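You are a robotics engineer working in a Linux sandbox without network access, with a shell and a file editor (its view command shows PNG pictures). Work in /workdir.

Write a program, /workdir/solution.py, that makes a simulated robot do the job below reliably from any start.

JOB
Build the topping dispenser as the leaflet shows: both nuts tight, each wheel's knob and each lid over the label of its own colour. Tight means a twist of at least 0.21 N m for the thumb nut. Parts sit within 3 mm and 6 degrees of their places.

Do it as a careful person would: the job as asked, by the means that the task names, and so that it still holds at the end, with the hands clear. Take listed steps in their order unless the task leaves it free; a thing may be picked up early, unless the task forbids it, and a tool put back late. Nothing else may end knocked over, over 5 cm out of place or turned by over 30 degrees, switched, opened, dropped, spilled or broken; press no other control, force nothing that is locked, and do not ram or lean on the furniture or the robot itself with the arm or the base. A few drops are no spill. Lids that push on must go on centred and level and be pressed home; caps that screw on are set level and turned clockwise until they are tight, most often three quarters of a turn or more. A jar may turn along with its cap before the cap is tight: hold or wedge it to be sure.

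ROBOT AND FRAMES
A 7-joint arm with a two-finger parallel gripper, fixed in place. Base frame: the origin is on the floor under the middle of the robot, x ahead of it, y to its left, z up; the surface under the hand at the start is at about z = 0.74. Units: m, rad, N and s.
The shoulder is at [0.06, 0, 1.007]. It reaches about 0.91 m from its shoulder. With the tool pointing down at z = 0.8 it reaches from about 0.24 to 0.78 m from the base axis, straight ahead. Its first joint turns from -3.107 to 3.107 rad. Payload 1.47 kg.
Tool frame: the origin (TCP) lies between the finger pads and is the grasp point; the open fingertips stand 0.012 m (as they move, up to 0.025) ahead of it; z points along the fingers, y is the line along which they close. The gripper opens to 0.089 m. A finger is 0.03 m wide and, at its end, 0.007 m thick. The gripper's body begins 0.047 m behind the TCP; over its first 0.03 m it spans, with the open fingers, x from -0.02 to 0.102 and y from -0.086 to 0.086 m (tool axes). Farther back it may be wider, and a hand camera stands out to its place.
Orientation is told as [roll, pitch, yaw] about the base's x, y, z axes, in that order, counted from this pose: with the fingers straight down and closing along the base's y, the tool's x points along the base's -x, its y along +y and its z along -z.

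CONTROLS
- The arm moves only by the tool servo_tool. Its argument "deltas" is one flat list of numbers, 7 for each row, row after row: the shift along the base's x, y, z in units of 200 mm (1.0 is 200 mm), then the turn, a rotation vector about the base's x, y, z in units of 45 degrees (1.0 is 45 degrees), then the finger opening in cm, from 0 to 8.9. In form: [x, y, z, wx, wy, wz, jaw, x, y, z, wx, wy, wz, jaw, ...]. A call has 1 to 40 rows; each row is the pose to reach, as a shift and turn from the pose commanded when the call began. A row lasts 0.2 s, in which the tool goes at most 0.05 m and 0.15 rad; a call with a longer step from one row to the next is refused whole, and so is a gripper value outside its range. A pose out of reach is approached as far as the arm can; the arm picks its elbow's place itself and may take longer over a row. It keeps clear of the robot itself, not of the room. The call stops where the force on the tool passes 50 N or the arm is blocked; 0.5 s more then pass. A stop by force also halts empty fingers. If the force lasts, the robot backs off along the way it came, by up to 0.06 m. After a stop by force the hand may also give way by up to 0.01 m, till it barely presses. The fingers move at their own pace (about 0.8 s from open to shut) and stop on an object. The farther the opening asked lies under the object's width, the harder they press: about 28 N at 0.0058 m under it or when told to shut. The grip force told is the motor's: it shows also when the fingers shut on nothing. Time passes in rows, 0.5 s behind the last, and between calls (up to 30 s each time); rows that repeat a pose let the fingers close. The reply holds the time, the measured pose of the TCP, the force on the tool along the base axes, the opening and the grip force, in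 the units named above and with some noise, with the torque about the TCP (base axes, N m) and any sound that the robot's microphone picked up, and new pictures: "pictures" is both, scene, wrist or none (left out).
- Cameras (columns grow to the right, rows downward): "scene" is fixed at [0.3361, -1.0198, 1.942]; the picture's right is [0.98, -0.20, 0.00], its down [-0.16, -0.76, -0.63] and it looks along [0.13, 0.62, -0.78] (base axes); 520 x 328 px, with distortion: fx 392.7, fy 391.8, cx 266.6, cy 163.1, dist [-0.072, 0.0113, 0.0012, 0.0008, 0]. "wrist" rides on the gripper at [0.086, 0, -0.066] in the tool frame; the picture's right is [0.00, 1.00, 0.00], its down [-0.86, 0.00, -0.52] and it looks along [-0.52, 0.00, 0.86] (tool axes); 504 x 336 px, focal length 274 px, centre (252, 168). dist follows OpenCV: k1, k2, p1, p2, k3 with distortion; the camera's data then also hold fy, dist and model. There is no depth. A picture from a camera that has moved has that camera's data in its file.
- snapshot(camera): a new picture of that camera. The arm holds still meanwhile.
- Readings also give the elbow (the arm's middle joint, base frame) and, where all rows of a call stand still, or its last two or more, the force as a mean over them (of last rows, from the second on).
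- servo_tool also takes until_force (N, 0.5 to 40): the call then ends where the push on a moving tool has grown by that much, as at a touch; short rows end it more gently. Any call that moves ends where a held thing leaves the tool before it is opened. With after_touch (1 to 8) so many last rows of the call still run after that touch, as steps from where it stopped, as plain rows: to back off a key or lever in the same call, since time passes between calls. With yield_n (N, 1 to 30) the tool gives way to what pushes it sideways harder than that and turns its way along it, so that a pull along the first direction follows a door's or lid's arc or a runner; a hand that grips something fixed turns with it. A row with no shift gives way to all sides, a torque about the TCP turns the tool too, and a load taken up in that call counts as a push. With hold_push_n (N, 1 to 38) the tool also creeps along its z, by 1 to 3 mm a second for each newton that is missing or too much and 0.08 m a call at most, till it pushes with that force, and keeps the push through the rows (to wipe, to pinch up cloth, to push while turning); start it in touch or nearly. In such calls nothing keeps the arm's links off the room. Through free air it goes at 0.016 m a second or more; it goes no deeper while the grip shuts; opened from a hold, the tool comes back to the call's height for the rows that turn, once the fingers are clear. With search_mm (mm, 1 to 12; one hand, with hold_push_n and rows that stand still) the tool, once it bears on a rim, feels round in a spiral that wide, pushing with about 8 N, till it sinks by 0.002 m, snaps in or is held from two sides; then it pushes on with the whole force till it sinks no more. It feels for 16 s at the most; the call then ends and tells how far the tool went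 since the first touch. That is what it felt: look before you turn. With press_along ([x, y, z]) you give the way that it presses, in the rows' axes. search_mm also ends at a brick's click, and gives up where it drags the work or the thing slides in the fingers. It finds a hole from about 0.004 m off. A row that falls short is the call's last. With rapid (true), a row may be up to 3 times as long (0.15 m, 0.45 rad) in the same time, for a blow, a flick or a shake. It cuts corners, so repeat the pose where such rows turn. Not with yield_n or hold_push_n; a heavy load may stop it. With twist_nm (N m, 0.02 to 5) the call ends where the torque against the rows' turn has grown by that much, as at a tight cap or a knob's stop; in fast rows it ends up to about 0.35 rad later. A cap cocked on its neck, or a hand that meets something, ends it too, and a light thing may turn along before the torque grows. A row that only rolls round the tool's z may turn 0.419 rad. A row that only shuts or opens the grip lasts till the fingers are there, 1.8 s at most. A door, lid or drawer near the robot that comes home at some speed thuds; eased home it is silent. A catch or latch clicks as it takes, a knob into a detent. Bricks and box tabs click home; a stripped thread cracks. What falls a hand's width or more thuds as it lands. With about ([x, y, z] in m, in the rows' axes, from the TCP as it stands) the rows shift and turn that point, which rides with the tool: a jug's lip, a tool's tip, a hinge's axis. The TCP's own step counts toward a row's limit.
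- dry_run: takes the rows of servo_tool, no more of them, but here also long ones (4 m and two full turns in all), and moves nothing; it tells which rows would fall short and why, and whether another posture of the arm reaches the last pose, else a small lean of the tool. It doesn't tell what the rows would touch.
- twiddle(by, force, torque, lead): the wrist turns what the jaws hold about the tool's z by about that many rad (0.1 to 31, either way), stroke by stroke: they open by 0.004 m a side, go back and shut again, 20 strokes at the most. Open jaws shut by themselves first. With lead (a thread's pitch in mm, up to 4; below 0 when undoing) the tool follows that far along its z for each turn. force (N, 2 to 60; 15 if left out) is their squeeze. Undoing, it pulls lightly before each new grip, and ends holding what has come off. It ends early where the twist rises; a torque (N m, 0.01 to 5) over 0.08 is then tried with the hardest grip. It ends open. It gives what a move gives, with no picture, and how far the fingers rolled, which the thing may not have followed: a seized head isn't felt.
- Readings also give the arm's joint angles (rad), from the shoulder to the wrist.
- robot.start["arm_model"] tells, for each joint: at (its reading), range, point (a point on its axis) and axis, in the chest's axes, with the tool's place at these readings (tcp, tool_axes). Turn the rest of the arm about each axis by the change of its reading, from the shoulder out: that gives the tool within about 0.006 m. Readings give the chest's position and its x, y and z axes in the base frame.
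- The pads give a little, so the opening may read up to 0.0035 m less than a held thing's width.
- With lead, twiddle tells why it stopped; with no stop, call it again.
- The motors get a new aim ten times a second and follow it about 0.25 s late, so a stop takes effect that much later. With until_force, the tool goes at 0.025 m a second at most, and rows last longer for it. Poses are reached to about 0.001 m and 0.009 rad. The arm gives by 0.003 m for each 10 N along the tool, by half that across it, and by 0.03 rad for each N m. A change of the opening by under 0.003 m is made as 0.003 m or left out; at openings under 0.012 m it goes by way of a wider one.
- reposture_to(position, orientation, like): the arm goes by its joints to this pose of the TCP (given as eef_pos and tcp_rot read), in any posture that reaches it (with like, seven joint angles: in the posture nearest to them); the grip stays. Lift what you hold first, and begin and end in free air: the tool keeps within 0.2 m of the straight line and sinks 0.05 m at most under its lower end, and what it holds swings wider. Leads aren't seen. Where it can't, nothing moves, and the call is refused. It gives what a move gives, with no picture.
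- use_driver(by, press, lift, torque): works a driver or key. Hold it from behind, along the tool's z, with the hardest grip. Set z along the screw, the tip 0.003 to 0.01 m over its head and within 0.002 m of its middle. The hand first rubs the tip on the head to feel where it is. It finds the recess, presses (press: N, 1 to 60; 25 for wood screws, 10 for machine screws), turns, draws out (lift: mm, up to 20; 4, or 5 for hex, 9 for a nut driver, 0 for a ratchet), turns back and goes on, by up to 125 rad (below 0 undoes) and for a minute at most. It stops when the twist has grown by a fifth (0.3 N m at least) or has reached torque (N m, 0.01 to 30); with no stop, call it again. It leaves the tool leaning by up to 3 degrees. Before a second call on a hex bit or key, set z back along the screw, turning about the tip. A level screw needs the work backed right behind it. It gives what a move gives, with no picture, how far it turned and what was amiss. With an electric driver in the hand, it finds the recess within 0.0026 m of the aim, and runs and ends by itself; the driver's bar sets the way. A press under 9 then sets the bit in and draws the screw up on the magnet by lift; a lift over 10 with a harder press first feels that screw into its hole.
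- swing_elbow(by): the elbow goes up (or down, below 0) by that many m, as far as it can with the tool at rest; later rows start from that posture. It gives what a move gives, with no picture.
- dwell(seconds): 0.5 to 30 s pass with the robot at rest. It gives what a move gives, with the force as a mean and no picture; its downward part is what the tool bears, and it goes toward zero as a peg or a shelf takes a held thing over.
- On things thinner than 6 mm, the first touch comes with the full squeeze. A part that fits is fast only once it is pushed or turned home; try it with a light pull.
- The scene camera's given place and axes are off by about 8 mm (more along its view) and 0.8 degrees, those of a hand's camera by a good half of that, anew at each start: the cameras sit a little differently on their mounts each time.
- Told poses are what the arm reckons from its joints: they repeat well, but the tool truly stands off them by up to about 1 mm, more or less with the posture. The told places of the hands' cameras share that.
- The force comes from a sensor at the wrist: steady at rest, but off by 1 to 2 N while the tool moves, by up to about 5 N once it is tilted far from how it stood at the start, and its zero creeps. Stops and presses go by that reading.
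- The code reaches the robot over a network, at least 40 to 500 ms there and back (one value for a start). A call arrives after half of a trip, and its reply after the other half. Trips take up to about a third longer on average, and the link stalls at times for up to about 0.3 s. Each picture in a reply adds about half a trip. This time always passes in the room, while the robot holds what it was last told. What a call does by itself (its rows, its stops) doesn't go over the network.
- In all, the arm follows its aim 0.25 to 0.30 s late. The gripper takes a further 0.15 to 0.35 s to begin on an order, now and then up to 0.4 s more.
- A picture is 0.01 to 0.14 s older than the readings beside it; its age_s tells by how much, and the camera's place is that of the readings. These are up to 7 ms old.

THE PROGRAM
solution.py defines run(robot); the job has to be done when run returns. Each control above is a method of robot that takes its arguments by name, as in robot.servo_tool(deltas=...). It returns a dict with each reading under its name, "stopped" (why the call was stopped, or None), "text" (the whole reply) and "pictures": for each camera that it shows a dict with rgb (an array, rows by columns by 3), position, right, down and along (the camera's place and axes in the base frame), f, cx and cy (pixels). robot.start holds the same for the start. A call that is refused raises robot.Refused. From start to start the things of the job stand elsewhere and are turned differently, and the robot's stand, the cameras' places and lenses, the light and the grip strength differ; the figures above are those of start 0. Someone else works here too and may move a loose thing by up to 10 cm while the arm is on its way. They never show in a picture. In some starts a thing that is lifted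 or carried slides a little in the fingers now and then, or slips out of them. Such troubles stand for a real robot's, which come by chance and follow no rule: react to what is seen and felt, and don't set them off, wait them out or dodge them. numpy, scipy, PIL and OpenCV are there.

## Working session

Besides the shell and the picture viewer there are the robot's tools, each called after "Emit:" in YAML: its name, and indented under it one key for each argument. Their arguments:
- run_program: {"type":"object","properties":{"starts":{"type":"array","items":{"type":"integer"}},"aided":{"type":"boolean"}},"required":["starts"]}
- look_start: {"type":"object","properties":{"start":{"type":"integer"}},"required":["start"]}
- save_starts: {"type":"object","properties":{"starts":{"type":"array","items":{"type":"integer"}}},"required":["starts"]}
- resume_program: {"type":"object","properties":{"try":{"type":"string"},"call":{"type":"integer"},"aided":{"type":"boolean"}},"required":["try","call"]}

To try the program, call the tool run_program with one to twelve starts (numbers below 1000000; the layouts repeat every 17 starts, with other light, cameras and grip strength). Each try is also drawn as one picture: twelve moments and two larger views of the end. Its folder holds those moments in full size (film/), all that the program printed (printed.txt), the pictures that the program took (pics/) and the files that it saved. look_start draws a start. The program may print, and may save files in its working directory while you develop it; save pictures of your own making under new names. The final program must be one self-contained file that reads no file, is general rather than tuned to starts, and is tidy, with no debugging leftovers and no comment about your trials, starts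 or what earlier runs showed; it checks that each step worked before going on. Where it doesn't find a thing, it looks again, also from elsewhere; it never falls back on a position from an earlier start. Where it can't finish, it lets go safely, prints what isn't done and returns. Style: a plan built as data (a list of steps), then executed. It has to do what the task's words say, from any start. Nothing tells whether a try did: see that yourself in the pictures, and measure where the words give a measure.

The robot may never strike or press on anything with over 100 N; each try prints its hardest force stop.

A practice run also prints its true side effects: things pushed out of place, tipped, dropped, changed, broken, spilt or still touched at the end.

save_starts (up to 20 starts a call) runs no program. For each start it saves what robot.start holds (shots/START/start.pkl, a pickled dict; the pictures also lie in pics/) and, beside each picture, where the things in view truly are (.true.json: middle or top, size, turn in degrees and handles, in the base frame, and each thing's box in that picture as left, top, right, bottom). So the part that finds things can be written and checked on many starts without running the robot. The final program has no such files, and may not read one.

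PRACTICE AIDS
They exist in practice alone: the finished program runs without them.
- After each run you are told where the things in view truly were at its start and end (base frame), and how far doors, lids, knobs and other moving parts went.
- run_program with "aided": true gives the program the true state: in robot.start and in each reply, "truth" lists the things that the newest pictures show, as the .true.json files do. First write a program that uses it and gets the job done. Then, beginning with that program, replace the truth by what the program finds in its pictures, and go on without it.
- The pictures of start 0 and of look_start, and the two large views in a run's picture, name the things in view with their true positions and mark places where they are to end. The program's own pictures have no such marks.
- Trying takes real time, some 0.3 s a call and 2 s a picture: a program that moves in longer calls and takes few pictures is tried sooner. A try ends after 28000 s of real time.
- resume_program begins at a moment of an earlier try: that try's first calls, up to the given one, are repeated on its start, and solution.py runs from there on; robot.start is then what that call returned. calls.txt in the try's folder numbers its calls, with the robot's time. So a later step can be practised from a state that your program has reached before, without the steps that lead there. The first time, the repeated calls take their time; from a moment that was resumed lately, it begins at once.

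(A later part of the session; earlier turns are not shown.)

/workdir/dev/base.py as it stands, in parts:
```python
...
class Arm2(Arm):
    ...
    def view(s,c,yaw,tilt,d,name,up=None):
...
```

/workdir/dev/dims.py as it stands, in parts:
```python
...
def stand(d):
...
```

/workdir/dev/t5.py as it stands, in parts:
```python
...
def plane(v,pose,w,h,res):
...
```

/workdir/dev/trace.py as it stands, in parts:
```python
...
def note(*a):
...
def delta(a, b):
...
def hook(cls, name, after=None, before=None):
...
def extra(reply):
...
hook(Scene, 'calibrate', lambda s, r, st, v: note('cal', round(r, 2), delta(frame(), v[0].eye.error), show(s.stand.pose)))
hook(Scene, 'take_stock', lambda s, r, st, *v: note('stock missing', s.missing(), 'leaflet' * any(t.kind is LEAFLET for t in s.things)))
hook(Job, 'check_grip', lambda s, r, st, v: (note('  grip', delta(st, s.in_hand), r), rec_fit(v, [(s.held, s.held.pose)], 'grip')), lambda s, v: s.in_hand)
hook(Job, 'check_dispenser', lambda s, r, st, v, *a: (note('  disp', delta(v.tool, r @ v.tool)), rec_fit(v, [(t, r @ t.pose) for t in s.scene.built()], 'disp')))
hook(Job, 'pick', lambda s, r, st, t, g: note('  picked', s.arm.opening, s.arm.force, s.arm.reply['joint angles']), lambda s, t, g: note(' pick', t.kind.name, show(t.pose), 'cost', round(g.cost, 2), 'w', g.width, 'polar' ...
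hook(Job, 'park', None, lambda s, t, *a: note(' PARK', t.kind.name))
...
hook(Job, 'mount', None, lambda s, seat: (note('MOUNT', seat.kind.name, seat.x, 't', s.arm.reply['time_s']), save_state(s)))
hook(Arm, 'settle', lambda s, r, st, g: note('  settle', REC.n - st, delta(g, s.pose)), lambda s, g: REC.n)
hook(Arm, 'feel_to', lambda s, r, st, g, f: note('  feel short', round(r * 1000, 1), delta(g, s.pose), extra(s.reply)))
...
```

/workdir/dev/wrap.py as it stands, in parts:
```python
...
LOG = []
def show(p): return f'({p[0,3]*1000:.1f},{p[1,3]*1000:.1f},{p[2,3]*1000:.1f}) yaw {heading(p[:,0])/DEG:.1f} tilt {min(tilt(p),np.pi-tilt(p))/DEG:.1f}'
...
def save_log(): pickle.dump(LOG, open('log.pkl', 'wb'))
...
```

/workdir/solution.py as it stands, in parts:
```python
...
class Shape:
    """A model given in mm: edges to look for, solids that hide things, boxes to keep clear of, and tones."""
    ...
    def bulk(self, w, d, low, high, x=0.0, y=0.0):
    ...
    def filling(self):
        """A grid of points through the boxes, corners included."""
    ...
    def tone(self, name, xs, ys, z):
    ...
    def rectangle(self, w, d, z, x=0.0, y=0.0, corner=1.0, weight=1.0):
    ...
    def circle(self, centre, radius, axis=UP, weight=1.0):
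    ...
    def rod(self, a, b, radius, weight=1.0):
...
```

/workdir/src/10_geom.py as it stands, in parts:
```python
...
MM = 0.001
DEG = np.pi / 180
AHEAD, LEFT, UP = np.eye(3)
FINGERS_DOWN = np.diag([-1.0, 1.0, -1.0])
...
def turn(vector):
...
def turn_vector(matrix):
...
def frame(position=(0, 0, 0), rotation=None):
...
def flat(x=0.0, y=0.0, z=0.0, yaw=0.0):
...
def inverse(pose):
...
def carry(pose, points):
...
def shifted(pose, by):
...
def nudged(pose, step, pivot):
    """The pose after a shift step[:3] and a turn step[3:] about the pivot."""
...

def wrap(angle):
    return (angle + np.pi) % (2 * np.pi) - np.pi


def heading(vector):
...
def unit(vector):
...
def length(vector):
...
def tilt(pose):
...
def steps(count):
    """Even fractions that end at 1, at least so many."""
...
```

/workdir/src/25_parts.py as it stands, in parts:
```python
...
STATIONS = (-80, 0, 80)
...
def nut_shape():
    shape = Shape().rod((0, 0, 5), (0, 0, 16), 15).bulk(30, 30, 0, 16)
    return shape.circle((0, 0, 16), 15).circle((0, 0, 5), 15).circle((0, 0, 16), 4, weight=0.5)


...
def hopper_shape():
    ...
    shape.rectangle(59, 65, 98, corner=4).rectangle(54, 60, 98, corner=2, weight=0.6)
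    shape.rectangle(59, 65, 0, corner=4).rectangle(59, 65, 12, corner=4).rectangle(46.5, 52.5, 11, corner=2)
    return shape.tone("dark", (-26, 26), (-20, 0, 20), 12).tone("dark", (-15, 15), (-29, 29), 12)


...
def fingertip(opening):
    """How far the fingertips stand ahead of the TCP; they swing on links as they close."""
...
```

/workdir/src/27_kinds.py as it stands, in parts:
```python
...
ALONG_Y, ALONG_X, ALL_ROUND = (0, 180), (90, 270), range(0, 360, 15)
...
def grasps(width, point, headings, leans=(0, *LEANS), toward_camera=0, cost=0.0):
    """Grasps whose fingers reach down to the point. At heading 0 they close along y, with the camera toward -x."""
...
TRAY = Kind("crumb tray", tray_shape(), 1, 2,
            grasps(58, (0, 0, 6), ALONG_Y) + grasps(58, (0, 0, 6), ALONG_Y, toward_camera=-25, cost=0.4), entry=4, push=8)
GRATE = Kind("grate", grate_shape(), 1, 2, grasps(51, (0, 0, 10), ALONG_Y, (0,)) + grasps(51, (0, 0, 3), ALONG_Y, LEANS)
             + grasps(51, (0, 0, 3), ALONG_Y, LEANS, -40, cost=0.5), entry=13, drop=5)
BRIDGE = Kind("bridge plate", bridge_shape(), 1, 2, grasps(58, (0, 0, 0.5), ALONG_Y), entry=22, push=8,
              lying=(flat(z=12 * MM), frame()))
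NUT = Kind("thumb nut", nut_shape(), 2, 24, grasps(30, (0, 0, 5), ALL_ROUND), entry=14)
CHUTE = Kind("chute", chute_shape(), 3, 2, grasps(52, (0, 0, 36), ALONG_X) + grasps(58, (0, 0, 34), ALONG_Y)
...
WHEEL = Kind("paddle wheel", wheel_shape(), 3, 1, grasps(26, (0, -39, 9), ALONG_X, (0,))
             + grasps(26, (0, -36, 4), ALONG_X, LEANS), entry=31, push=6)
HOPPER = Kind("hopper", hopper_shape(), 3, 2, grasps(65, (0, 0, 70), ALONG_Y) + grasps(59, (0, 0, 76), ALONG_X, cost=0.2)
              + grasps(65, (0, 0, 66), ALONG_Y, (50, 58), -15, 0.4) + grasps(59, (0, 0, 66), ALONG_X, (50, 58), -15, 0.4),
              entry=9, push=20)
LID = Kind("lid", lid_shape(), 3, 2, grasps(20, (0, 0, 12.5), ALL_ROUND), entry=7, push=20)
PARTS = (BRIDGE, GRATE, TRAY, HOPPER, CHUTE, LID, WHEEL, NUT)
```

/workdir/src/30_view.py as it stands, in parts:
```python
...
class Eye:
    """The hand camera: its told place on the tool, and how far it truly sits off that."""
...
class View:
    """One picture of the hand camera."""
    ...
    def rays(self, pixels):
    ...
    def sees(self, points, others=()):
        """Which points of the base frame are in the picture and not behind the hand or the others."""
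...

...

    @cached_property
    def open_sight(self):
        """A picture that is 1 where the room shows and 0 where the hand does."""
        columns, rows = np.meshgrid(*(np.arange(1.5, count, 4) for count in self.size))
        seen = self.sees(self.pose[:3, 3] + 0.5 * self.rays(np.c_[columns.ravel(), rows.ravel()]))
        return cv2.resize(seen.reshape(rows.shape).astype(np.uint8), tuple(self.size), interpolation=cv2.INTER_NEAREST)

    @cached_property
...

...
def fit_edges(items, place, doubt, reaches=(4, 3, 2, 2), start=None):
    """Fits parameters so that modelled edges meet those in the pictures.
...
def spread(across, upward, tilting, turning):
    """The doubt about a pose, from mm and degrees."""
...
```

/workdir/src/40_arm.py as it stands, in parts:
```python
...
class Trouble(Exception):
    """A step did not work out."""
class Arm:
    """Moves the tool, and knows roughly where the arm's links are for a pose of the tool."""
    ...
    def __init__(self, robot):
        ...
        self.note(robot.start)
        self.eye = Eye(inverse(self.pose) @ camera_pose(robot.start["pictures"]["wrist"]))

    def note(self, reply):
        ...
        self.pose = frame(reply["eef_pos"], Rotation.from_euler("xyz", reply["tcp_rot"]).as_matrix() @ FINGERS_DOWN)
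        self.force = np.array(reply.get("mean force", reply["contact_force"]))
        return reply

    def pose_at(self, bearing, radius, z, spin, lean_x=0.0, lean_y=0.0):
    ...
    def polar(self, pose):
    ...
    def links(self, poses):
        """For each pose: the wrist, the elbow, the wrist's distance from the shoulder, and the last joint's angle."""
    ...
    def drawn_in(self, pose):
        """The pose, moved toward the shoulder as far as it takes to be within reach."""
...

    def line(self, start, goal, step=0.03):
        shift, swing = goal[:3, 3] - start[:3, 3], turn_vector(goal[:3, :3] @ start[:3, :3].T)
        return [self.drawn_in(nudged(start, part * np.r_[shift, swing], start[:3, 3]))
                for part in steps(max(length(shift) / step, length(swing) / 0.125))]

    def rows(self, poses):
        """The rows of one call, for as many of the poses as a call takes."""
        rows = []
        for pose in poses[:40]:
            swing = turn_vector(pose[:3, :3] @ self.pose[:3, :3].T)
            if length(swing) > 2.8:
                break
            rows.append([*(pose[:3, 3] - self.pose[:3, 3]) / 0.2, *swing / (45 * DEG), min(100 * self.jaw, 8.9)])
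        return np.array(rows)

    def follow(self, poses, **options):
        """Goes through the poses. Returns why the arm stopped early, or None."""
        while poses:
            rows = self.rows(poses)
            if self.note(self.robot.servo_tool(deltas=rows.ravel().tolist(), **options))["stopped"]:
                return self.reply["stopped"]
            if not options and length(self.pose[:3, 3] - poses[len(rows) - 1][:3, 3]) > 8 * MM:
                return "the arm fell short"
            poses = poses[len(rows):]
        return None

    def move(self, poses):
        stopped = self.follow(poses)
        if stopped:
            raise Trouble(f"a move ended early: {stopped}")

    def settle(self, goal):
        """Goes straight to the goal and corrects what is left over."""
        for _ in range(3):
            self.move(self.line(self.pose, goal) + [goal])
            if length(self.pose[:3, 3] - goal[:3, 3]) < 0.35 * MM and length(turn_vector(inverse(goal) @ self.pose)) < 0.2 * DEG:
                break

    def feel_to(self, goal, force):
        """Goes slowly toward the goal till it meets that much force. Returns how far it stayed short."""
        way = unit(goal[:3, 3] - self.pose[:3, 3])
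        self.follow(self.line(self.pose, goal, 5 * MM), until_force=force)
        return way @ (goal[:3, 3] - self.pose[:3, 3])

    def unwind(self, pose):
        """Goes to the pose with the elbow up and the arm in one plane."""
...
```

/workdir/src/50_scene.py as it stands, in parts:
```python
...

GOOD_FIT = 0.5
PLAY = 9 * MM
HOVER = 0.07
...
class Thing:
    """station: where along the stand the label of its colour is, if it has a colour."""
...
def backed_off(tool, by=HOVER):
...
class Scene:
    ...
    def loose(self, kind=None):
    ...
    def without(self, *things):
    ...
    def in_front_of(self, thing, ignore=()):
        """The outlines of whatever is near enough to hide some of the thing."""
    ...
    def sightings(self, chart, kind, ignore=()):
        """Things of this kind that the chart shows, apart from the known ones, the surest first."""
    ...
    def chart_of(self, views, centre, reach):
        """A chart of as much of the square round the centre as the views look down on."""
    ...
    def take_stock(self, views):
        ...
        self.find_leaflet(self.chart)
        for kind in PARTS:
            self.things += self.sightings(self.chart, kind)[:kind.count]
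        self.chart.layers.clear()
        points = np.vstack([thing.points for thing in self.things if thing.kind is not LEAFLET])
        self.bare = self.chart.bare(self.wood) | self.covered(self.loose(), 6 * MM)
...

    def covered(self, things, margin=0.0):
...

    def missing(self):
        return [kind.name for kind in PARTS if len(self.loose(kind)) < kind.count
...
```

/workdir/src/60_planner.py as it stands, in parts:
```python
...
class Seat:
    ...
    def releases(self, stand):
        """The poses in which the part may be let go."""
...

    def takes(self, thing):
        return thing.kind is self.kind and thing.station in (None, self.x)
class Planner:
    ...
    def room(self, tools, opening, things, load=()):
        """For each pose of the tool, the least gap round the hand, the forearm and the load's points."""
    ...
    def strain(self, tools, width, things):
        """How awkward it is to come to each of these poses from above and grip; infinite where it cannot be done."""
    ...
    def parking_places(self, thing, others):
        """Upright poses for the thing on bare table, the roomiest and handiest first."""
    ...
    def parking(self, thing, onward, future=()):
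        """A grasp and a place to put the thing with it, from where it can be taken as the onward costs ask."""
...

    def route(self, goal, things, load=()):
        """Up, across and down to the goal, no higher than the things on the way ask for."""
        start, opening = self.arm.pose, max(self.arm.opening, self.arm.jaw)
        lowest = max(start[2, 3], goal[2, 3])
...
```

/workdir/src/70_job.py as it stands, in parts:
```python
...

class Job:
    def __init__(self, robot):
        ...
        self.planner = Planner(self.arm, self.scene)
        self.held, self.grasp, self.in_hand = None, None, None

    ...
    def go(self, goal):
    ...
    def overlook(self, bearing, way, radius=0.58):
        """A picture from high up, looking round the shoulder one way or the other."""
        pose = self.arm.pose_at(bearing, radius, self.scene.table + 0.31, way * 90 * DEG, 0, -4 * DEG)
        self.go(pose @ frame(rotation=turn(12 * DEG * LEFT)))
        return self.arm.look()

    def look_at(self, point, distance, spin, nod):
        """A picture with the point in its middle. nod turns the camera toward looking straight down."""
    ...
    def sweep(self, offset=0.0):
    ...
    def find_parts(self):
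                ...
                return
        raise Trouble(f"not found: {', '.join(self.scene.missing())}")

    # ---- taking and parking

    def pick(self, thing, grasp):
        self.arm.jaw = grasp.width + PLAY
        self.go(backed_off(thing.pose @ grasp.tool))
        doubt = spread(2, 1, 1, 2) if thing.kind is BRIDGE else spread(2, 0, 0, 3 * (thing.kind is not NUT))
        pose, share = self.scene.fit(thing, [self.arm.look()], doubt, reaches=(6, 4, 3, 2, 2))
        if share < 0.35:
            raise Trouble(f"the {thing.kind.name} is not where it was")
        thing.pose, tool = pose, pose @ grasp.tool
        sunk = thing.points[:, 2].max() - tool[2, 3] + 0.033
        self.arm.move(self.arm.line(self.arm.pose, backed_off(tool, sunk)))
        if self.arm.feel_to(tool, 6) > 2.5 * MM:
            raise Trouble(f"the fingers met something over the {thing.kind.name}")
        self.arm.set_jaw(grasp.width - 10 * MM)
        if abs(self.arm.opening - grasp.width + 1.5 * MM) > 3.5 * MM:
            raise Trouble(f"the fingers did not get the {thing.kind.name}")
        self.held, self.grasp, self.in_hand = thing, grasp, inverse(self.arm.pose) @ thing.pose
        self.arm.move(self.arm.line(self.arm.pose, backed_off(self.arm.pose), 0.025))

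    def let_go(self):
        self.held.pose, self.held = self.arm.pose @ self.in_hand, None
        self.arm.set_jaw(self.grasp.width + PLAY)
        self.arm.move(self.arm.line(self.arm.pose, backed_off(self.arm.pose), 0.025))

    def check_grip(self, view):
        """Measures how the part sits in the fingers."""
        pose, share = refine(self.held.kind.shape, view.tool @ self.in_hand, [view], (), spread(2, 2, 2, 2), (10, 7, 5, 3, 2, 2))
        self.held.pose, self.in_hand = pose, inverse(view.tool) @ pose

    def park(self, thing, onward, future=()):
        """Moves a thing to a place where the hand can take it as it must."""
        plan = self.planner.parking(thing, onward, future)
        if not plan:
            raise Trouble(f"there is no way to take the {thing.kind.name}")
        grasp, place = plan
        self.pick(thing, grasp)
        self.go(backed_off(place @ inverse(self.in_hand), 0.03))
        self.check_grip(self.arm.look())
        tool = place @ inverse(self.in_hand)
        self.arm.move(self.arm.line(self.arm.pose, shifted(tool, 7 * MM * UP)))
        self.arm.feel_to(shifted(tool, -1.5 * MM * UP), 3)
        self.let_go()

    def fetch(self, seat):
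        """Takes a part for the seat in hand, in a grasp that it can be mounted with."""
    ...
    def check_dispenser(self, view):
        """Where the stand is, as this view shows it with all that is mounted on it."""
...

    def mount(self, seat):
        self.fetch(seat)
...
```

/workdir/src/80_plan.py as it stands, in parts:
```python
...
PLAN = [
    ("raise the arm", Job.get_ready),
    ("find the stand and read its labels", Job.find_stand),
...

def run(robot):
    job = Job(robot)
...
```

View /workdir/v/ih.png

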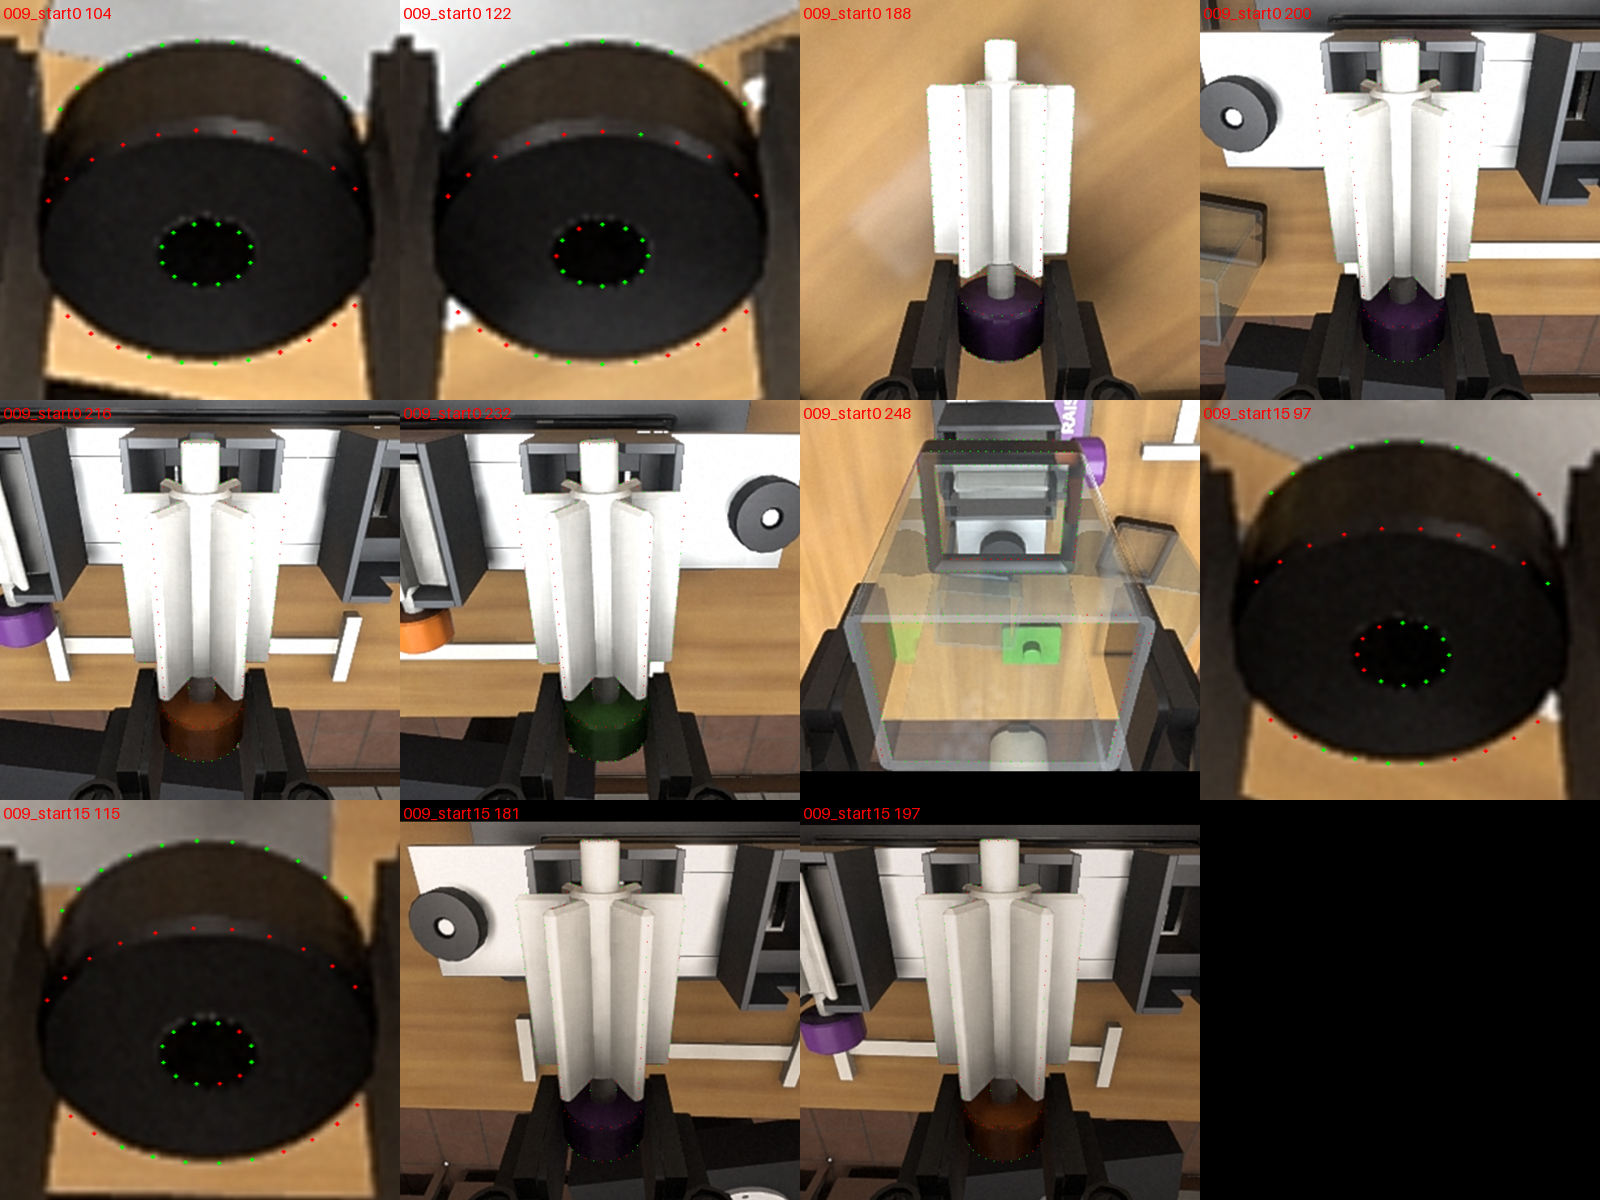

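```bash
cd /workdir && python - <<'E'
import re
p='src/25_parts.py'; s=open(p).read()
s=s.replace("""    shape = Shape().rod((0, 0, 5), (0, 0, 16), 15).bulk(30, 30, 0, 16)
    return shape.circle((0, 0, 16), 15).circle((0, 0, 5), 15).circle((0, 0, 16), 4, weight=0.5)""",
"""    shape = Shape().rod((0, 0, 5.3), (0, 0, 15.6), 14.8).bulk(30, 30, 0, 16)
    return shape.circle((0, 0, 15.6), 14.6).circle((0, 0, 5.3), 14.7).circle((0, 0, 16), 4, weight=0.5)""")
s=s.replace("""    shape.rectangle(59, 65, 0, corner=4).rectangle(59, 65, 12, corner=4).rectangle(46.5, 52.5, 11, corner=2)
    return shape.tone("dark", (-26, 26), (-20, 0, 20), 12).tone("dark", (-15, 15), (-29, 29), 12)""",
"""    return shape.rectangle(59, 65, 0, corner=4).rectangle(59, 65, 12, corner=4).rectangle(46.5, 52.5, 11, corner=2)""")
open(p,'w').write(s)

p='src/40_arm.py'; s=open(p).read()
s=s.replace("""        self.eye = Eye(inverse""","""        self.aim = self.pose
        self.eye = Eye(inverse""")
a=s.index("    def rows(self, poses):")
s=s[:a]+'''    def rows(self, poses):
        """The rows of one call, for as many of the poses as a call takes."""
        rows = []
        for pose in poses[:40]:
            shift, swing = difference(self.aim, pose)
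            if length(swing) > 2.8:
                break
            rows.append([*shift / 0.2, *swing / (45 * DEG), np.clip(100 * self.jaw, 0, 8.9)])
        return np.array(rows)

    def call(self, control, aim=None, **arguments):
        """Runs a control and keeps track of the commanded pose. Returns why it stopped early, or None."""
        try:
            self.note(getattr(self.robot, control)(**arguments))
        except self.robot.Refused as refusal:
            raise Trouble(f"{control} was refused: {refusal}") from refusal
        if aim is None or self.reply["stopped"] or length(difference(aim, self.pose)[0]) > 1.5 * MM:
            aim = self.pose
        self.aim = between(aim, self.pose, 0.25)
        return self.reply["stopped"]

    def follow(self, poses, **options):
        """Goes through the poses. Returns why the arm stopped early, or None."""
        while poses:
            rows = self.rows(poses)
            aim, poses = poses[len(rows) - 1], poses[len(rows):]
            if self.call("servo_tool", aim, deltas=rows.ravel().tolist(), **options):
                return self.reply["stopped"]
            if length(difference(aim, self.pose)[0]) > 0.025:
                return "the arm fell short"
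        return None

    def move(self, poses):
        stopped = self.follow(poses)
        if stopped:
            raise Trouble(f"a move ended early: {stopped}")

    def move_to(self, goal):
        self.move(self.line(self.aim, goal))

    def feel_to(self, goal, force, via=None):
        """Goes slowly toward the goal till it meets that much force. Returns how far it stayed short."""
        start = self.aim if via is None else via
        self.follow(self.line(self.aim, start, 5 * MM) + self.line(start, goal, 5 * MM), until_force=force)
        return unit(difference(start, goal)[0]) @ difference(self.pose, goal)[0]

    def press(self, force, **options):
        self.rest(5, hold_push_n=force, press_along=[0.0, 0.0, -1.0], **options)

    def unwind(self, pose):
        """Goes to the pose with the elbow up and the arm in one plane."""
        bearing, _, _, spin, *_ = self.polar(pose)
        angles = Rotation.from_matrix(pose[:3, :3] @ FINGERS_DOWN).as_euler("xyz")
        self.call("reposture_to", position=pose[:3, 3].tolist(), orientation=angles.tolist(),
                  like=[float(bearing), -0.2, 0.0, 1.9, 0.0, 1.44, float(spin)])

    def rest(self, rows=1, **options):
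        return self.follow([self.aim] * rows, **options)

    def set_jaw(self, opening):
        self.jaw = opening
        self.rest()

    def look(self):
        self.rest(pictures="wrist")
        return View(self.reply["pictures"]["wrist"], self.eye, self.opening)


'''
s=s.replace("""        shift, swing = goal[:3, 3] - start[:3, 3], turn_vector(goal[:3, :3] @ start[:3, :3].T)
        return [self.drawn_in(nudged(start, part * np.r_[shift, swing], start[:3, 3]))
                for part in steps(max(length(shift) / step, length(swing) / 0.125))]""",
"""        shift, swing = difference(start, goal)
        return [self.drawn_in(between(start, goal, part)) for part in steps(max(length(shift) / step, length(swing) / 0.125))]""")
s=s.replace("def line(self, start, goal, step=0.03)","def line(self, start, goal, step=0.025)")
s=s.replace("""        self.force = np.array(reply.get("mean force", reply["contact_force"]))
        return reply
""","")
open(p,'w').write(s)

p='src/10_geom.py'; s=open(p).read()
s=s.replace('''def wrap(angle):''','''def difference(start, goal):
    """The shift and the turn that lead from one pose to another."""
    return goal[:3, 3] - start[:3, 3], turn_vector(goal[:3, :3] @ start[:3, :3].T)


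def between(start, goal, part):
    return nudged(start, part * np.concatenate(difference(start, goal)), start[:3, 3])


def wrap(angle):''')
open(p,'w').write(s)

p='src/50_scene.py'; s=open(p).read()
a=s.index("    def missing(self):")
s=s[:a]+'''    def lacking(self, kind):
        """The stations of the parts of this kind that are not accounted for; None for each one without a colour."""
        known = [thing.station for thing in self.things if thing.kind is kind]
        return [x for x in STATIONS if x not in known] if "colour" in kind.shape.tones else [None] * (kind.count - len(known))

    def missing(self):
        return [kind for kind in PARTS if self.lacking(kind)]

    def add_missing(self, chart):
        for kind in self.missing():
            for thing in self.sightings(chart, kind):
                if thing.station in self.lacking(kind):
                    self.things.append(thing)
        chart.layers.clear()

    def review(self, views):
        """Forgets the loose things that the views do not bear out, and looks for all that are missing."""
        for thing in self.loose():
            others = self.in_front_of(thing)
            if sum(view.sees(thing.points, others).mean() * view.steepness(thing.middle) for view in views) > 1.5:
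                pose, share = self.fit(thing, views, spread(2, 2, 2, 3))
                if share > FAIR_FIT:
                    thing.pose = pose
                else:
                    self.things.remove(thing)
        self.add_missing(self.chart_of(views, self.stand.middle, 0.9))


'''
s=s.replace("""        for kind in PARTS:
            self.things += self.sightings(self.chart, kind)[:kind.count]
        self.chart.layers.clear()
""","""        self.add_missing(self.chart)
""")
s=s.replace("GOOD_FIT = 0.5\n","GOOD_FIT, FAIR_FIT = 0.5, 0.38\n")
open(p,'w').write(s)

p='src/30_view.py'; s=open(p).read()
s=s.replace('''    @cached_property
    def trust(self):
        """How much each pixel counts in a search: most where it looks straight down."""
        columns, rows = np.meshgrid(*(np.arange(count) for count in self.size))
        steep = -unit(self.rays(np.c_[columns.ravel(), rows.ravel()]))[:, 2].reshape(rows.shape)
        return np.float32(np.clip(2.5 * steep - 1.2, 0, 1) * self.open_sight)
''','''    def steepness(self, points):
        """1 for points that are seen from above, down to 0 for those seen from the side."""
        return np.clip(2.5 * unit(self.pose[:3, 3] - points)[..., 2] - 1.2, 0, 1)

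    @cached_property
    def trust(self):
        """How much each pixel counts in a search."""
        columns, rows = np.meshgrid(*(np.arange(count) for count in self.size))
        steep = self.steepness(self.pose[:3, 3] + self.rays(np.c_[columns.ravel(), rows.ravel()]))
        return np.float32(steep.reshape(rows.shape) * self.open_sight)
''')
open(p,'w').write(s)

p='src/60_planner.py'; s=open(p).read()
s=s.replace('''    def route(self, goal''','''    def lifted(self, pose, things, load=()):
        """The pose, raised till there is ample room round the hand."""
        poses = np.array([self.arm.drawn_in(shifted(pose, rise * UP)) for rise in np.arange(0, 0.3, 0.015)])
        return poses[np.argmax(np.minimum(self.room(poses, max(self.arm.opening, self.arm.jaw), things, load), 0.025))]

    def route(self, goal''')
s=s.replace("start, opening = self.arm.pose, max(","start, opening = self.arm.aim, max(")
s=s.replace("""    def takes(self, thing):""","""    def holds(self, thing, stand):
        \"\"\"Whether the thing sits here, well within the 3 mm and 6 degrees that are asked.\"\"\"
        place = self.pose(stand)
        yaw = wrap(heading((inverse(place) @ thing.pose)[:, 0]) * self.kind.symmetry) / self.kind.symmetry
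        return (length(thing.middle - carry(place, self.kind.shape.middle)) < 2.6 * MM
                and (self.kind is NUT or abs(yaw) < 4 * DEG) and (self.kind is WHEEL or tilt(thing.pose) < 4 * DEG))

    def takes(self, thing):""")
open(p,'w').write(s)

p='src/27_kinds.py'; s=open(p).read()
s=s.replace("grasps(30, (0, 0, 5), ALL_ROUND), entry=14)","grasps(30, (0, 0, 3), ALL_ROUND), entry=8, push=6, drop=6.3)")
open(p,'w').write(s)

p='src/70_job.py'; s=open(p).read()
s=s.replace("""        raise Trouble(f"not found: {', '.join(self.scene.missing())}")
""","""        raise Trouble(f"not found: {', '.join(kind.name for kind in self.scene.missing())}")

    def look_round(self, point):
        bearing, radius = self.arm.polar(frame(point, FINGERS_DOWN))[:2]
        radius, first = np.clip(radius, 0.36, 0.6), 1 if self.arm.polar(self.arm.pose)[3] > 0 else -1
        return [self.overlook(bearing + way * back / radius, way, radius + out)
                for way in (first, -first) for back, out in ((-0.34, 0), (-0.23, 0.06), (-0.15, -0.06), (-0.04, 0))]

    def search(self, point):
        \"\"\"Looks again, first round the point and then everywhere, till all parts are accounted for.\"\"\"
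        views = self.look_round(point)
        for offset in (0, 11, None):
            self.scene.review(views)
            if not self.scene.missing():
                return
            if offset is not None:
                views += self.sweep(offset)
        raise Trouble(f"not found: {', '.join(kind.name for kind in self.scene.missing())}")

    def glance(self, hover, kind):
        \"\"\"A second picture from beside the pose; it takes in the near end of a long part.\"\"\"
        inward = np.sign(hover[:3, 1] @ (self.arm.shoulder - hover[:3, 3]))
        aside = hover @ frame((max(kind.shape.filling[:, 0].max() - 0.07, 0), 0.05 * inward, -0.03))
        self.go(self.planner.lifted(aside, self.scene.things))
        return self.arm.look()
""")
a=s.index("    def pick(self"); b=s.index("    def fetch(self")
s=s[:a]+'''    def pick(self, thing, grasp):
        kind, self.focus, self.arm.jaw = thing.kind, thing.middle, grasp.width + PLAY
        hover = backed_off(thing.pose @ grasp.tool)
        views = [self.glance(hover, kind)] if kind in (TRAY, GRATE) else []
        self.go(hover)
        doubt = spread(2, 1, 1, 2) if kind is BRIDGE else spread(2, 0, 0, 3 * (kind is not NUT))
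        pose, share = self.scene.fit(thing, views + [self.arm.look()], doubt, reaches=(5, 3, 2, 2))
        if share < FAIR_FIT:
            raise Trouble(f"the {kind.name} is not where it was")
        thing.pose, tool = pose, pose @ grasp.tool
        if self.arm.feel_to(tool, 6, backed_off(tool, HOVER - 5 * MM)) > 2.5 * MM:
            raise Trouble(f"the hand met something over the {kind.name}")
        self.arm.set_jaw(grasp.width - 10 * MM)
        self.grasp, self.in_hand = grasp, inverse(grasp.tool)
        if not self.gripping():
            raise Trouble(f"the fingers did not get the {kind.name}")
        self.held = thing
        self.arm.move_to(backed_off(self.arm.aim))

    def gripping(self):
        return abs(self.arm.opening - self.grasp.width + MM) < 3.5 * MM

    def let_go(self):
        self.held.pose, self.held = self.arm.pose @ self.in_hand, None
        self.arm.set_jaw(self.grasp.width + PLAY)

    def back_off(self):
        self.arm.move_to(backed_off(self.arm.aim))

    def check_grip(self, view):
        """Measures how the part sits in the fingers; it may have slid or swivelled between the pads."""
        thing, camera = self.held, inverse(view.pose) @ view.tool
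        pivot, doubt = fingertip(self.grasp.width) * UP, np.r_[3 * MM, MM, 3 * MM, DEG, 4 * DEG, DEG]

        def fit(slide=(0, 0, 0)):
            return fit_edges([(view, thing.kind.shape, ())], lambda x: [camera @ nudged(self.in_hand, x, pivot)], doubt,
                             (8, 6, 4, 3, 2, 2), (slide[0] * MM, 0, slide[1] * MM, 0, slide[2] * DEG, 0))[:2]

        step, share = fit()
        farther = max(map(fit, itertools.product((-5, 0, 5), (0, 4, 8), (-8, 0, 8))), key=lambda result: result[1])
        if farther[1] > share + 0.06:
            step, share = farther
        if share < 0.25 or not self.gripping():
            raise Trouble(f"the {thing.kind.name} has slipped in the fingers")
        self.in_hand = nudged(self.in_hand, step, pivot)
        thing.pose = view.tool @ self.in_hand
        return share

    def put_down(self, place):
        self.go(backed_off(place @ inverse(self.in_hand)))
        self.check_grip(self.arm.look())
        tool = shifted(place @ inverse(self.in_hand), -1.5 * MM * UP)
        if self.arm.feel_to(tool, 3, backed_off(tool, HOVER - 5 * MM)) > 8 * MM:
            self.scene.bare &= ~self.scene.covered([Thing(self.held.kind, place)], 0.03)
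            raise Trouble(f"something is in the way where the {self.held.kind.name} was to be put down")
        self.let_go()
        self.back_off()

    def park(self, thing, onward, future=()):
        """Moves a thing to a place where the hand can take it as it must."""
        plan = self.planner.parking(thing, onward, future)
        if not plan:
            raise Trouble(f"there is no way to take the {thing.kind.name}")
        self.pick(thing, plan[0])
        self.put_down(plan[1])

'''+s[b:]
a=s.index("    def mount(self")
s=s[:a]+'''    def insert(self, seat):
        """Brings the held part over its seat, aims anew and lowers it. Returns how far above its place it stopped."""
        thing, kind, others = self.held, seat.kind, self.scene.without(self.held)
        places = seat.releases(self.scene.stand)
        tools = places @ inverse(self.in_hand)
        turning = np.abs(self.arm.links(tools)[3] - self.arm.polar(self.arm.pose)[3])
        place = places[np.argmin(self.planner.strain(tools, self.grasp.width, others) + 0.02 * turning)]
        self.go(shifted(place, (kind.entry + 25) * MM * UP) @ inverse(self.in_hand))
        self.focus, view = place[:3, 3], self.arm.look()
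        self.check_grip(view)
        tool = self.check_dispenser(view) @ place @ inverse(self.in_hand)
        beyond = 0 if kind is GRATE else 4 * MM
        self.arm.move_to(shifted(tool, (kind.entry + 6) * MM * UP))
        high = self.arm.feel_to(shifted(tool, -beyond * UP), 4) - beyond
        if high > 1.8 * MM and kind not in (WHEEL, GRATE):
            self.arm.press(kind.push, search_mm=3.0)
        elif kind in (HOPPER, LID):
            self.arm.press(kind.push)
        return self.arm.pose[2, 3] - tool[2, 3]

    def mount(self, seat):
        self.fetch(seat)
        thing, kind = self.held, seat.kind
        for _ in range(3):
            if self.insert(seat) < 0.45 * kind.entry * MM:
                break
            self.back_off()
        else:
            raise Trouble(f"the {kind.name} does not go in")
        self.let_go()
        if kind is NUT:
            self.tighten(seat)
        self.back_off()
        views = [self.arm.look(), self.glance(self.arm.aim, kind)]
        sunk = flat(z=seat.pose(self.scene.stand)[2, 3] - thing.pose[2, 3])
        thing.pose, share = self.scene.fit(thing, views, spread(2, 3, 2, 2), (sunk, frame()), (5, 4, 3, 2, 2))
        self.confirm(seat, thing, share)
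        thing.mounted = True

    def confirm(self, seat, thing, share):
        if share < 0.25 or not seat.holds(thing, self.scene.stand):
            raise Trouble(f"the {seat.kind.name} does not sit in its place")

    def tighten(self, seat):
        """Runs the nut down from where its thread takes, and tightens it."""
        for height in (NUT.drop, 0, 0):
            tip = seat.pose(self.scene.stand)[2, 3] + (height + 3) * MM
            self.arm.move_to(shifted(self.arm.aim, (tip + fingertip(self.grasp.width) - self.arm.aim[2, 3]) * UP))
            if "torque" in (self.arm.call("twiddle", by=31.0, force=15.0, torque=NUT_TORQUE, lead=NUT_PITCH) or ""):
                return
        raise Trouble("the thumb nut does not get tight")

    # ---- when something goes wrong

    def recover(self):
        """Empties the hand and finds out anew where things are."""
        if self.held and self.arm.opening > self.arm.jaw + 3 * MM:
            self.put_down(self.planner.refuge(self.held, inverse(self.in_hand), self.grasp.width))
        elif self.held:
            self.focus = carry(self.arm.pose @ self.in_hand, self.held.kind.shape.middle)
            self.scene.things.remove(self.held)
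            self.held = None
        elif self.arm.opening > self.arm.jaw + 3 * MM:
            self.arm.set_jaw(self.arm.opening + PLAY)
        self.back_off()
        self.search(self.focus)


'''
s=s.replace("self.held, self.grasp, self.in_hand = None, None, None","self.held, self.grasp, self.in_hand, self.focus = None, None, None, None")
s=s.replace("class Job:","NUT_TORQUE, NUT_PITCH = 0.3, 1.25\n\n\nclass Job:")
s=s.replace("""        self.go(pose @ frame(rotation=turn(12 * DEG * LEFT)))
""","""        self.go(pose @ frame(rotation=turn(12 * DEG * LEFT)))
        if self.arm.jaw < Arm.OPEN:
            self.arm.set_jaw(Arm.OPEN)
""")
open(p,'w').write(s)

p='src/60_planner.py'; s=open(p).read()
s=s.replace('''    def lifted(self''','''    def refuge(self, thing, tool, width):
        """A place to put down a thing that is held with the tool at this pose in its frame."""
        others = self.scene.without(thing)
        places = self.parking_places(thing, others)[:600]
        costs = self.strain(places @ tool, width, others) + np.arange(len(places)) / 600
        if not np.isfinite(costs).any():
            raise Trouble(f"there is no place to put down the {thing.kind.name}")
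        return places[costs.argmin()]

    def lifted(self''')
open(p,'w').write(s)

p='src/80_plan.py'; s=open(p).read()
a=s.index("def run(")
s=s[:a]+'''def carry_out(job, title, action, *arguments):
    for attempt in range(4):
        try:
            if attempt and job.focus is not None:
                job.recover()
            action(job, *arguments)
            return True
        except Trouble as trouble:
            print(f"{title}: {trouble}")
    return False


def run(robot):
    job = Job(robot)
    for index, step in enumerate(PLAN):
        if not carry_out(job, *step):
            print("Not done:", "; ".join(title for title, *_ in PLAN[index:][:1]))
            break
'''
open(p,'w').write(s)

p='dev/trace.py'; s=open(p).read()
s=s.replace("s.missing(), 'leaflet'","[k.name for k in s.missing()], 'leaflet'")
s=s.replace("s.arm.opening, s.arm.force, ","s.arm.opening, ")
a=s.index("hook(Arm, 'settle'")
s=s[:a]+'''hook(Arm, 'feel_to', lambda s, r, st, g, f, *a: note('  feel short', round(r * 1000, 1), delta(g, s.pose), extra(s.reply)))
hook(Arm, 'press', lambda s, r, st, *a, **k: note('  push', a, k, delta(st, s.pose), extra(s.reply)), lambda s, *a, **k: s.pose)
KNOWN = {'time_s', 'eef_pos', 'tcp_rot', 'contact_force', 'torque', 'opening', 'gripper_force', 'joint angles', 'elbow', 'chest position', 'chest axes', 'stopped', 'text', 'pictures', 'truth', 'mean force', "joints allow a turn about the tool's z of", 'arm_model'}
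hook(Arm, 'note', lambda s, r, st, reply: (LOG[-1]['name'] == 'twiddle' or any(k not in KNOWN and not k.startswith('stopped in') for k in reply)) and note('  !!', LOG[-1]['name'], reply['time_s'], reply['eef_pos'], extra(reply)))
hook(Job, 'insert', lambda s, r, st, seat: note('  INSERTED', seat.kind.name, round(r * 1000, 1)))
hook(Job, 'recover', None, lambda s: (note(' RECOVER', s.held and s.held.kind.name, show(s.arm.pose), s.arm.opening), save_log()))
hook(Scene, 'review', lambda s, r, st, v: note('  review gone', [(t.kind.name, show(t.pose)) for t in st if t not in s.things], 'new', [(t.kind.name, show(t.pose)) for t in s.things if t not in st], 'missing', [k.name for k in s.missing()]), lambda s, v: list(s.things))
'''
s=s.replace("delta(st, s.in_hand), r)","s.held.kind.name, delta(frame(), s.in_hand @ inverse(st)), round(r, 2))")
open(p,'w').write(s)
open('dev/lenient.py','w').write('''

_confirm = Job.confirm
def _c(s, seat, thing, share):
    try: _confirm(s, seat, thing, share)
    except Trouble: note('  (going on)')
Job.confirm = _c
_search = Job.search
def _s(s, p):
    try: _search(s, p)
    except Trouble: raise SystemError('lost')
Job.search = _s
''')
E
dev/build.sh dev/wrap.py dev/trace.py dev/lenient.py; python -m pyflakes solution.py 2>&1 | head
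```

```text
1533 solution.py
python3.13: No module named pyflakes
```

Emit:
run_program:
  starts: [15,2,3]
  aided: true

```text
start 15: the program ran to its end; ended at 1036 s after 331 calls; force stops 0; side effects: none; picture: runs/010_start15/film.png
truly, at the start (base frame, m): dispenser stand middle [0.476, 0.024, 0.801], turned -100.0 degrees; crumb tray middle [0.382, -0.278, 0.748], turned -103.0 degrees; tray grate middle [0.474, -0.321, 0.749], turned -92.0 degrees; bridge plate middle [0.348, 0.078, 0.756], turned -102.0 degrees; chute middle [0.439, 0.509, 0.77], turned 48.0 degrees; purple paddle wheel middle [0.303, -0.199, 0.757], turned -25.0 degrees; hopper middle [0.711, 0.413, 0.789], turned 14.0 degrees; purple hopper lid middle [0.625, 0.314, 0.752], turned -38.0 degrees; chute middle [0.582, 0.226, 0.77], turned 3.0 degrees; orange paddle wheel middle [0.311, -0.462, 0.757], turned -58.0 degrees; hopper middle [0.714, 0.208, 0.789], turned -159.0 degrees; orange hopper lid middle [0.601, 0.446, 0.752], turned 172.0 degrees; chute middle [0.36, 0.306, 0.77], turned 49.0 degrees; green paddle wheel middle [0.258, -0.324, 0.757], turned 84.0 degrees; hopper middle [0.66, 0.014, 0.789], turned -22.0 degrees; green hopper lid middle [0.476, 0.336, 0.752], turned -163.0 degrees
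truly, at the end (base frame, m): dispenser stand middle [0.476, 0.024, 0.801], turned -100.0 degrees; crumb tray middle [0.484, 0.023, 0.762], turned -100.0 degrees; tray grate middle [0.484, 0.023, 0.767], turned -100.0 degrees; bridge plate middle [0.484, 0.022, 0.844], turned -100.0 degrees; chute middle [0.484, 0.022, 0.856], turned 80.0 degrees; purple paddle wheel middle [0.49, 0.102, 0.872], turned -100.0 degrees; hopper middle [0.711, 0.413, 0.789], turned 14.0 degrees; purple hopper lid middle [0.625, 0.314, 0.752], turned -38.0 degrees; chute middle [0.47, -0.057, 0.856], turned -100.0 degrees; orange paddle wheel middle [0.475, 0.023, 0.872], turned -100.0 degrees; hopper middle [0.499, 0.1, 0.927], turned -100.0 degrees; orange hopper lid middle [0.601, 0.446, 0.752], turned 172.0 degrees; chute middle [0.498, 0.1, 0.856], turned 80.0 degrees; green paddle wheel middle [0.461, -0.055, 0.872], turned -100.0 degrees; hopper middle [0.576, -0.103, 0.769], turned -96.0 degrees; green hopper lid middle [0.476, 0.336, 0.752], turned -163.0 degrees
mount the paddle wheel at 80 mm along the stand: a move ended early: stopped in row 3: the held thing left the tool; the commanded pose is now the measured one
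mount the hopper at 0 mm along the stand: a move ended early: stopped in row 9: the held thing left the tool; the commanded pose is now the measured one
Traceback (most recent call last):
  File "solution.py", line 1531, in _s
    try: _search(s, p)
         ~~~~~~~^^^^^^
  File "solution.py", line 1216, in search
    raise Trouble(f"not found: {', '.join(kind.name for kind in self.scene.missing())}")
<run_path>.Trouble: not found: hopper

During handling of the above exception, another exception occurred:

Traceback (most recent call last):
  File "solution.py", line 1461, in run
    try: _run(REC)
         ~~~~^^^^^
  File "solution.py", line 1431, in run
    if not carry_out(job, *step):
           ~~~~~~~~~^^^^^^^^^^^^
  File "solution.py", line 1420, in carry_out
    job.recover()
    ~~~~~~~~~~~^^
  File "solution.py", line 1482, in g
    r = f(self, *a, **k)
  File "solution.py", line 1388, in recover
    self.search(self.focus)
    ~~~~~~~~~~~^^^^^^^^^^^^
  File "solution.py", line 1532, in _s
    except Trouble: raise SystemError('lost')
                    ^^^^^^^^^^^^^^^^^^^^^^^^^
SystemError: lost
calls 331 wall 939 in calls 910 in pictures 0 0

start 2: the program ran to its end; ended at 1033 s after 367 calls; force stops 0; side effects: none; picture: runs/010_start2/film.png
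truly, at the start (base frame, m): dispenser stand middle [0.592, -0.021, 0.801], turned -78.0 degrees; crumb tray middle [0.621, -0.402, 0.748], turned -78.0 degrees; tray grate middle [0.748, -0.346, 0.749], turned 110.0 degrees; bridge plate middle [0.442, -0.083, 0.756], turned -84.0 degrees; chute middle [0.501, 0.201, 0.77], turned -55.0 degrees; purple paddle wheel middle [0.514, -0.382, 0.757], turned -58.0 degrees; hopper middle [0.733, 0.317, 0.789], turned 175.0 degrees; purple hopper lid middle [0.421, 0.15, 0.752], turned 1.0 degrees; chute middle [0.621, 0.374, 0.77], turned -168.0 degrees; orange paddle wheel middle [0.491, -0.486, 0.757], turned 29.0 degrees; hopper middle [0.379, 0.291, 0.789], turned 5.0 degrees; orange hopper lid middle [0.706, 0.42, 0.752], turned -10.0 degrees; chute middle [0.702, 0.159, 0.77], turned -167.0 degrees; green paddle wheel middle [0.5, -0.298, 0.757], turned -92.0 degrees; hopper middle [0.605, 0.231, 0.789], turned -150.0 degrees; green hopper lid middle [0.464, 0.387, 0.752], turned -79.0 degrees
truly, at the end (base frame, m): dispenser stand middle [0.592, -0.02, 0.801], turned -78.0 degrees; crumb tray middle [0.6, -0.019, 0.762], turned -78.0 degrees; tray grate middle [0.599, -0.02, 0.767], turned 102.0 degrees; bridge plate middle [0.599, -0.019, 0.844], turned -78.0 degrees; chute middle [0.617, -0.097, 0.856], turned -77.0 degrees; purple paddle wheel middle [0.573, 0.057, 0.872], turned -78.0 degrees; hopper middle [0.617, -0.097, 0.927], turned 103.0 degrees; purple hopper lid middle [0.583, 0.059, 0.981], turned -78.0 degrees; chute middle [0.583, 0.059, 0.856], turned 102.0 degrees; orange paddle wheel middle [0.592, -0.02, 0.872], turned -78.0 degrees; hopper middle [0.6, -0.019, 0.927], turned -78.0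 degrees; orange hopper lid middle [0.6, -0.019, 0.981], turned -78.0 degrees; chute middle [0.6, -0.019, 0.856], turned 102.0 degrees; green paddle wheel middle [0.608, -0.099, 0.872], turned -78.0 degrees; hopper middle [0.583, 0.059, 0.927], turned 102.0 degrees; green hopper lid middle [0.618, -0.097, 0.981], turned -77.0 degrees
mount the thumb nut at 148 mm along the stand: the fingers did not get the thumb nut
calls 367 wall 987 in calls 952 in pictures 0 0

start 3: the program ran to its end; ended at 976 s after 337 calls; force stops 0; side effects: none; picture: runs/010_start3/film.png
truly, at the start (base frame, m): dispenser stand middle [0.571, 0.013, 0.801], turned -93.0 degrees; crumb tray middle [0.512, -0.297, 0.748], turned -91.0 degrees; tray grate middle [0.608, -0.338, 0.749], turned -92.0 degrees; bridge plate middle [0.425, 0.089, 0.756], turned -96.0 degrees; chute middle [0.427, 0.413, 0.77], turned -119.0 degrees; purple paddle wheel middle [0.411, -0.251, 0.757], turned 49.0 degrees; hopper middle [0.725, 0.191, 0.789], turned -166.0 degrees; purple hopper lid middle [0.536, 0.253, 0.752], turned 178.0 degrees; chute middle [0.554, 0.341, 0.77], turned -102.0 degrees; orange paddle wheel middle [0.404, -0.493, 0.757], turned 111.0 degrees; hopper middle [0.703, 0.34, 0.789], turned 135.0 degrees; orange hopper lid middle [0.561, 0.429, 0.752], turned 69.0 degrees; chute middle [0.437, 0.311, 0.77], turned 152.0 degrees; green paddle wheel middle [0.725, -0.344, 0.757], turned 82.0 degrees; hopper middle [0.72, -0.081, 0.789], turned -54.0 degrees; green hopper lid middle [0.836, 0.319, 0.752], turned -147.0 degrees
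truly, at the end (base frame, m): dispenser stand middle [0.571, 0.013, 0.801], turned -93.0 degrees; crumb tray middle [0.579, 0.012, 0.762], turned -93.0 degrees; tray grate middle [0.578, 0.012, 0.767], turned -93.0 degrees; bridge plate middle [0.578, 0.012, 0.844], turned -93.0 degrees; chute middle [0.574, -0.068, 0.856], turned -93.0 degrees; purple paddle wheel middle [0.575, 0.093, 0.872], turned -93.0 degrees; hopper middle [0.583, 0.092, 0.927], turned -93.0 degrees; purple hopper lid middle [0.583, 0.092, 0.981], turned 87.0 degrees; chute middle [0.578, 0.013, 0.856], turned -93.0 degrees; orange paddle wheel middle [0.571, 0.013, 0.872], turned -93.0 degrees; hopper middle [0.574, -0.068, 0.927], turned 87.0 degrees; orange hopper lid middle [0.579, 0.012, 0.981], turned 87.0 degrees; chute middle [0.583, 0.092, 0.856], turned 87.0 degrees; green paddle wheel middle [0.565, -0.067, 0.872], turned -93.0 degrees; hopper middle [0.579, 0.013, 0.927], turned -93.0 degrees; green hopper lid middle [0.574, -0.067, 0.981], turned -93.0 degrees
calls 337 wall 982 in calls 951 in pictures 0 0
```

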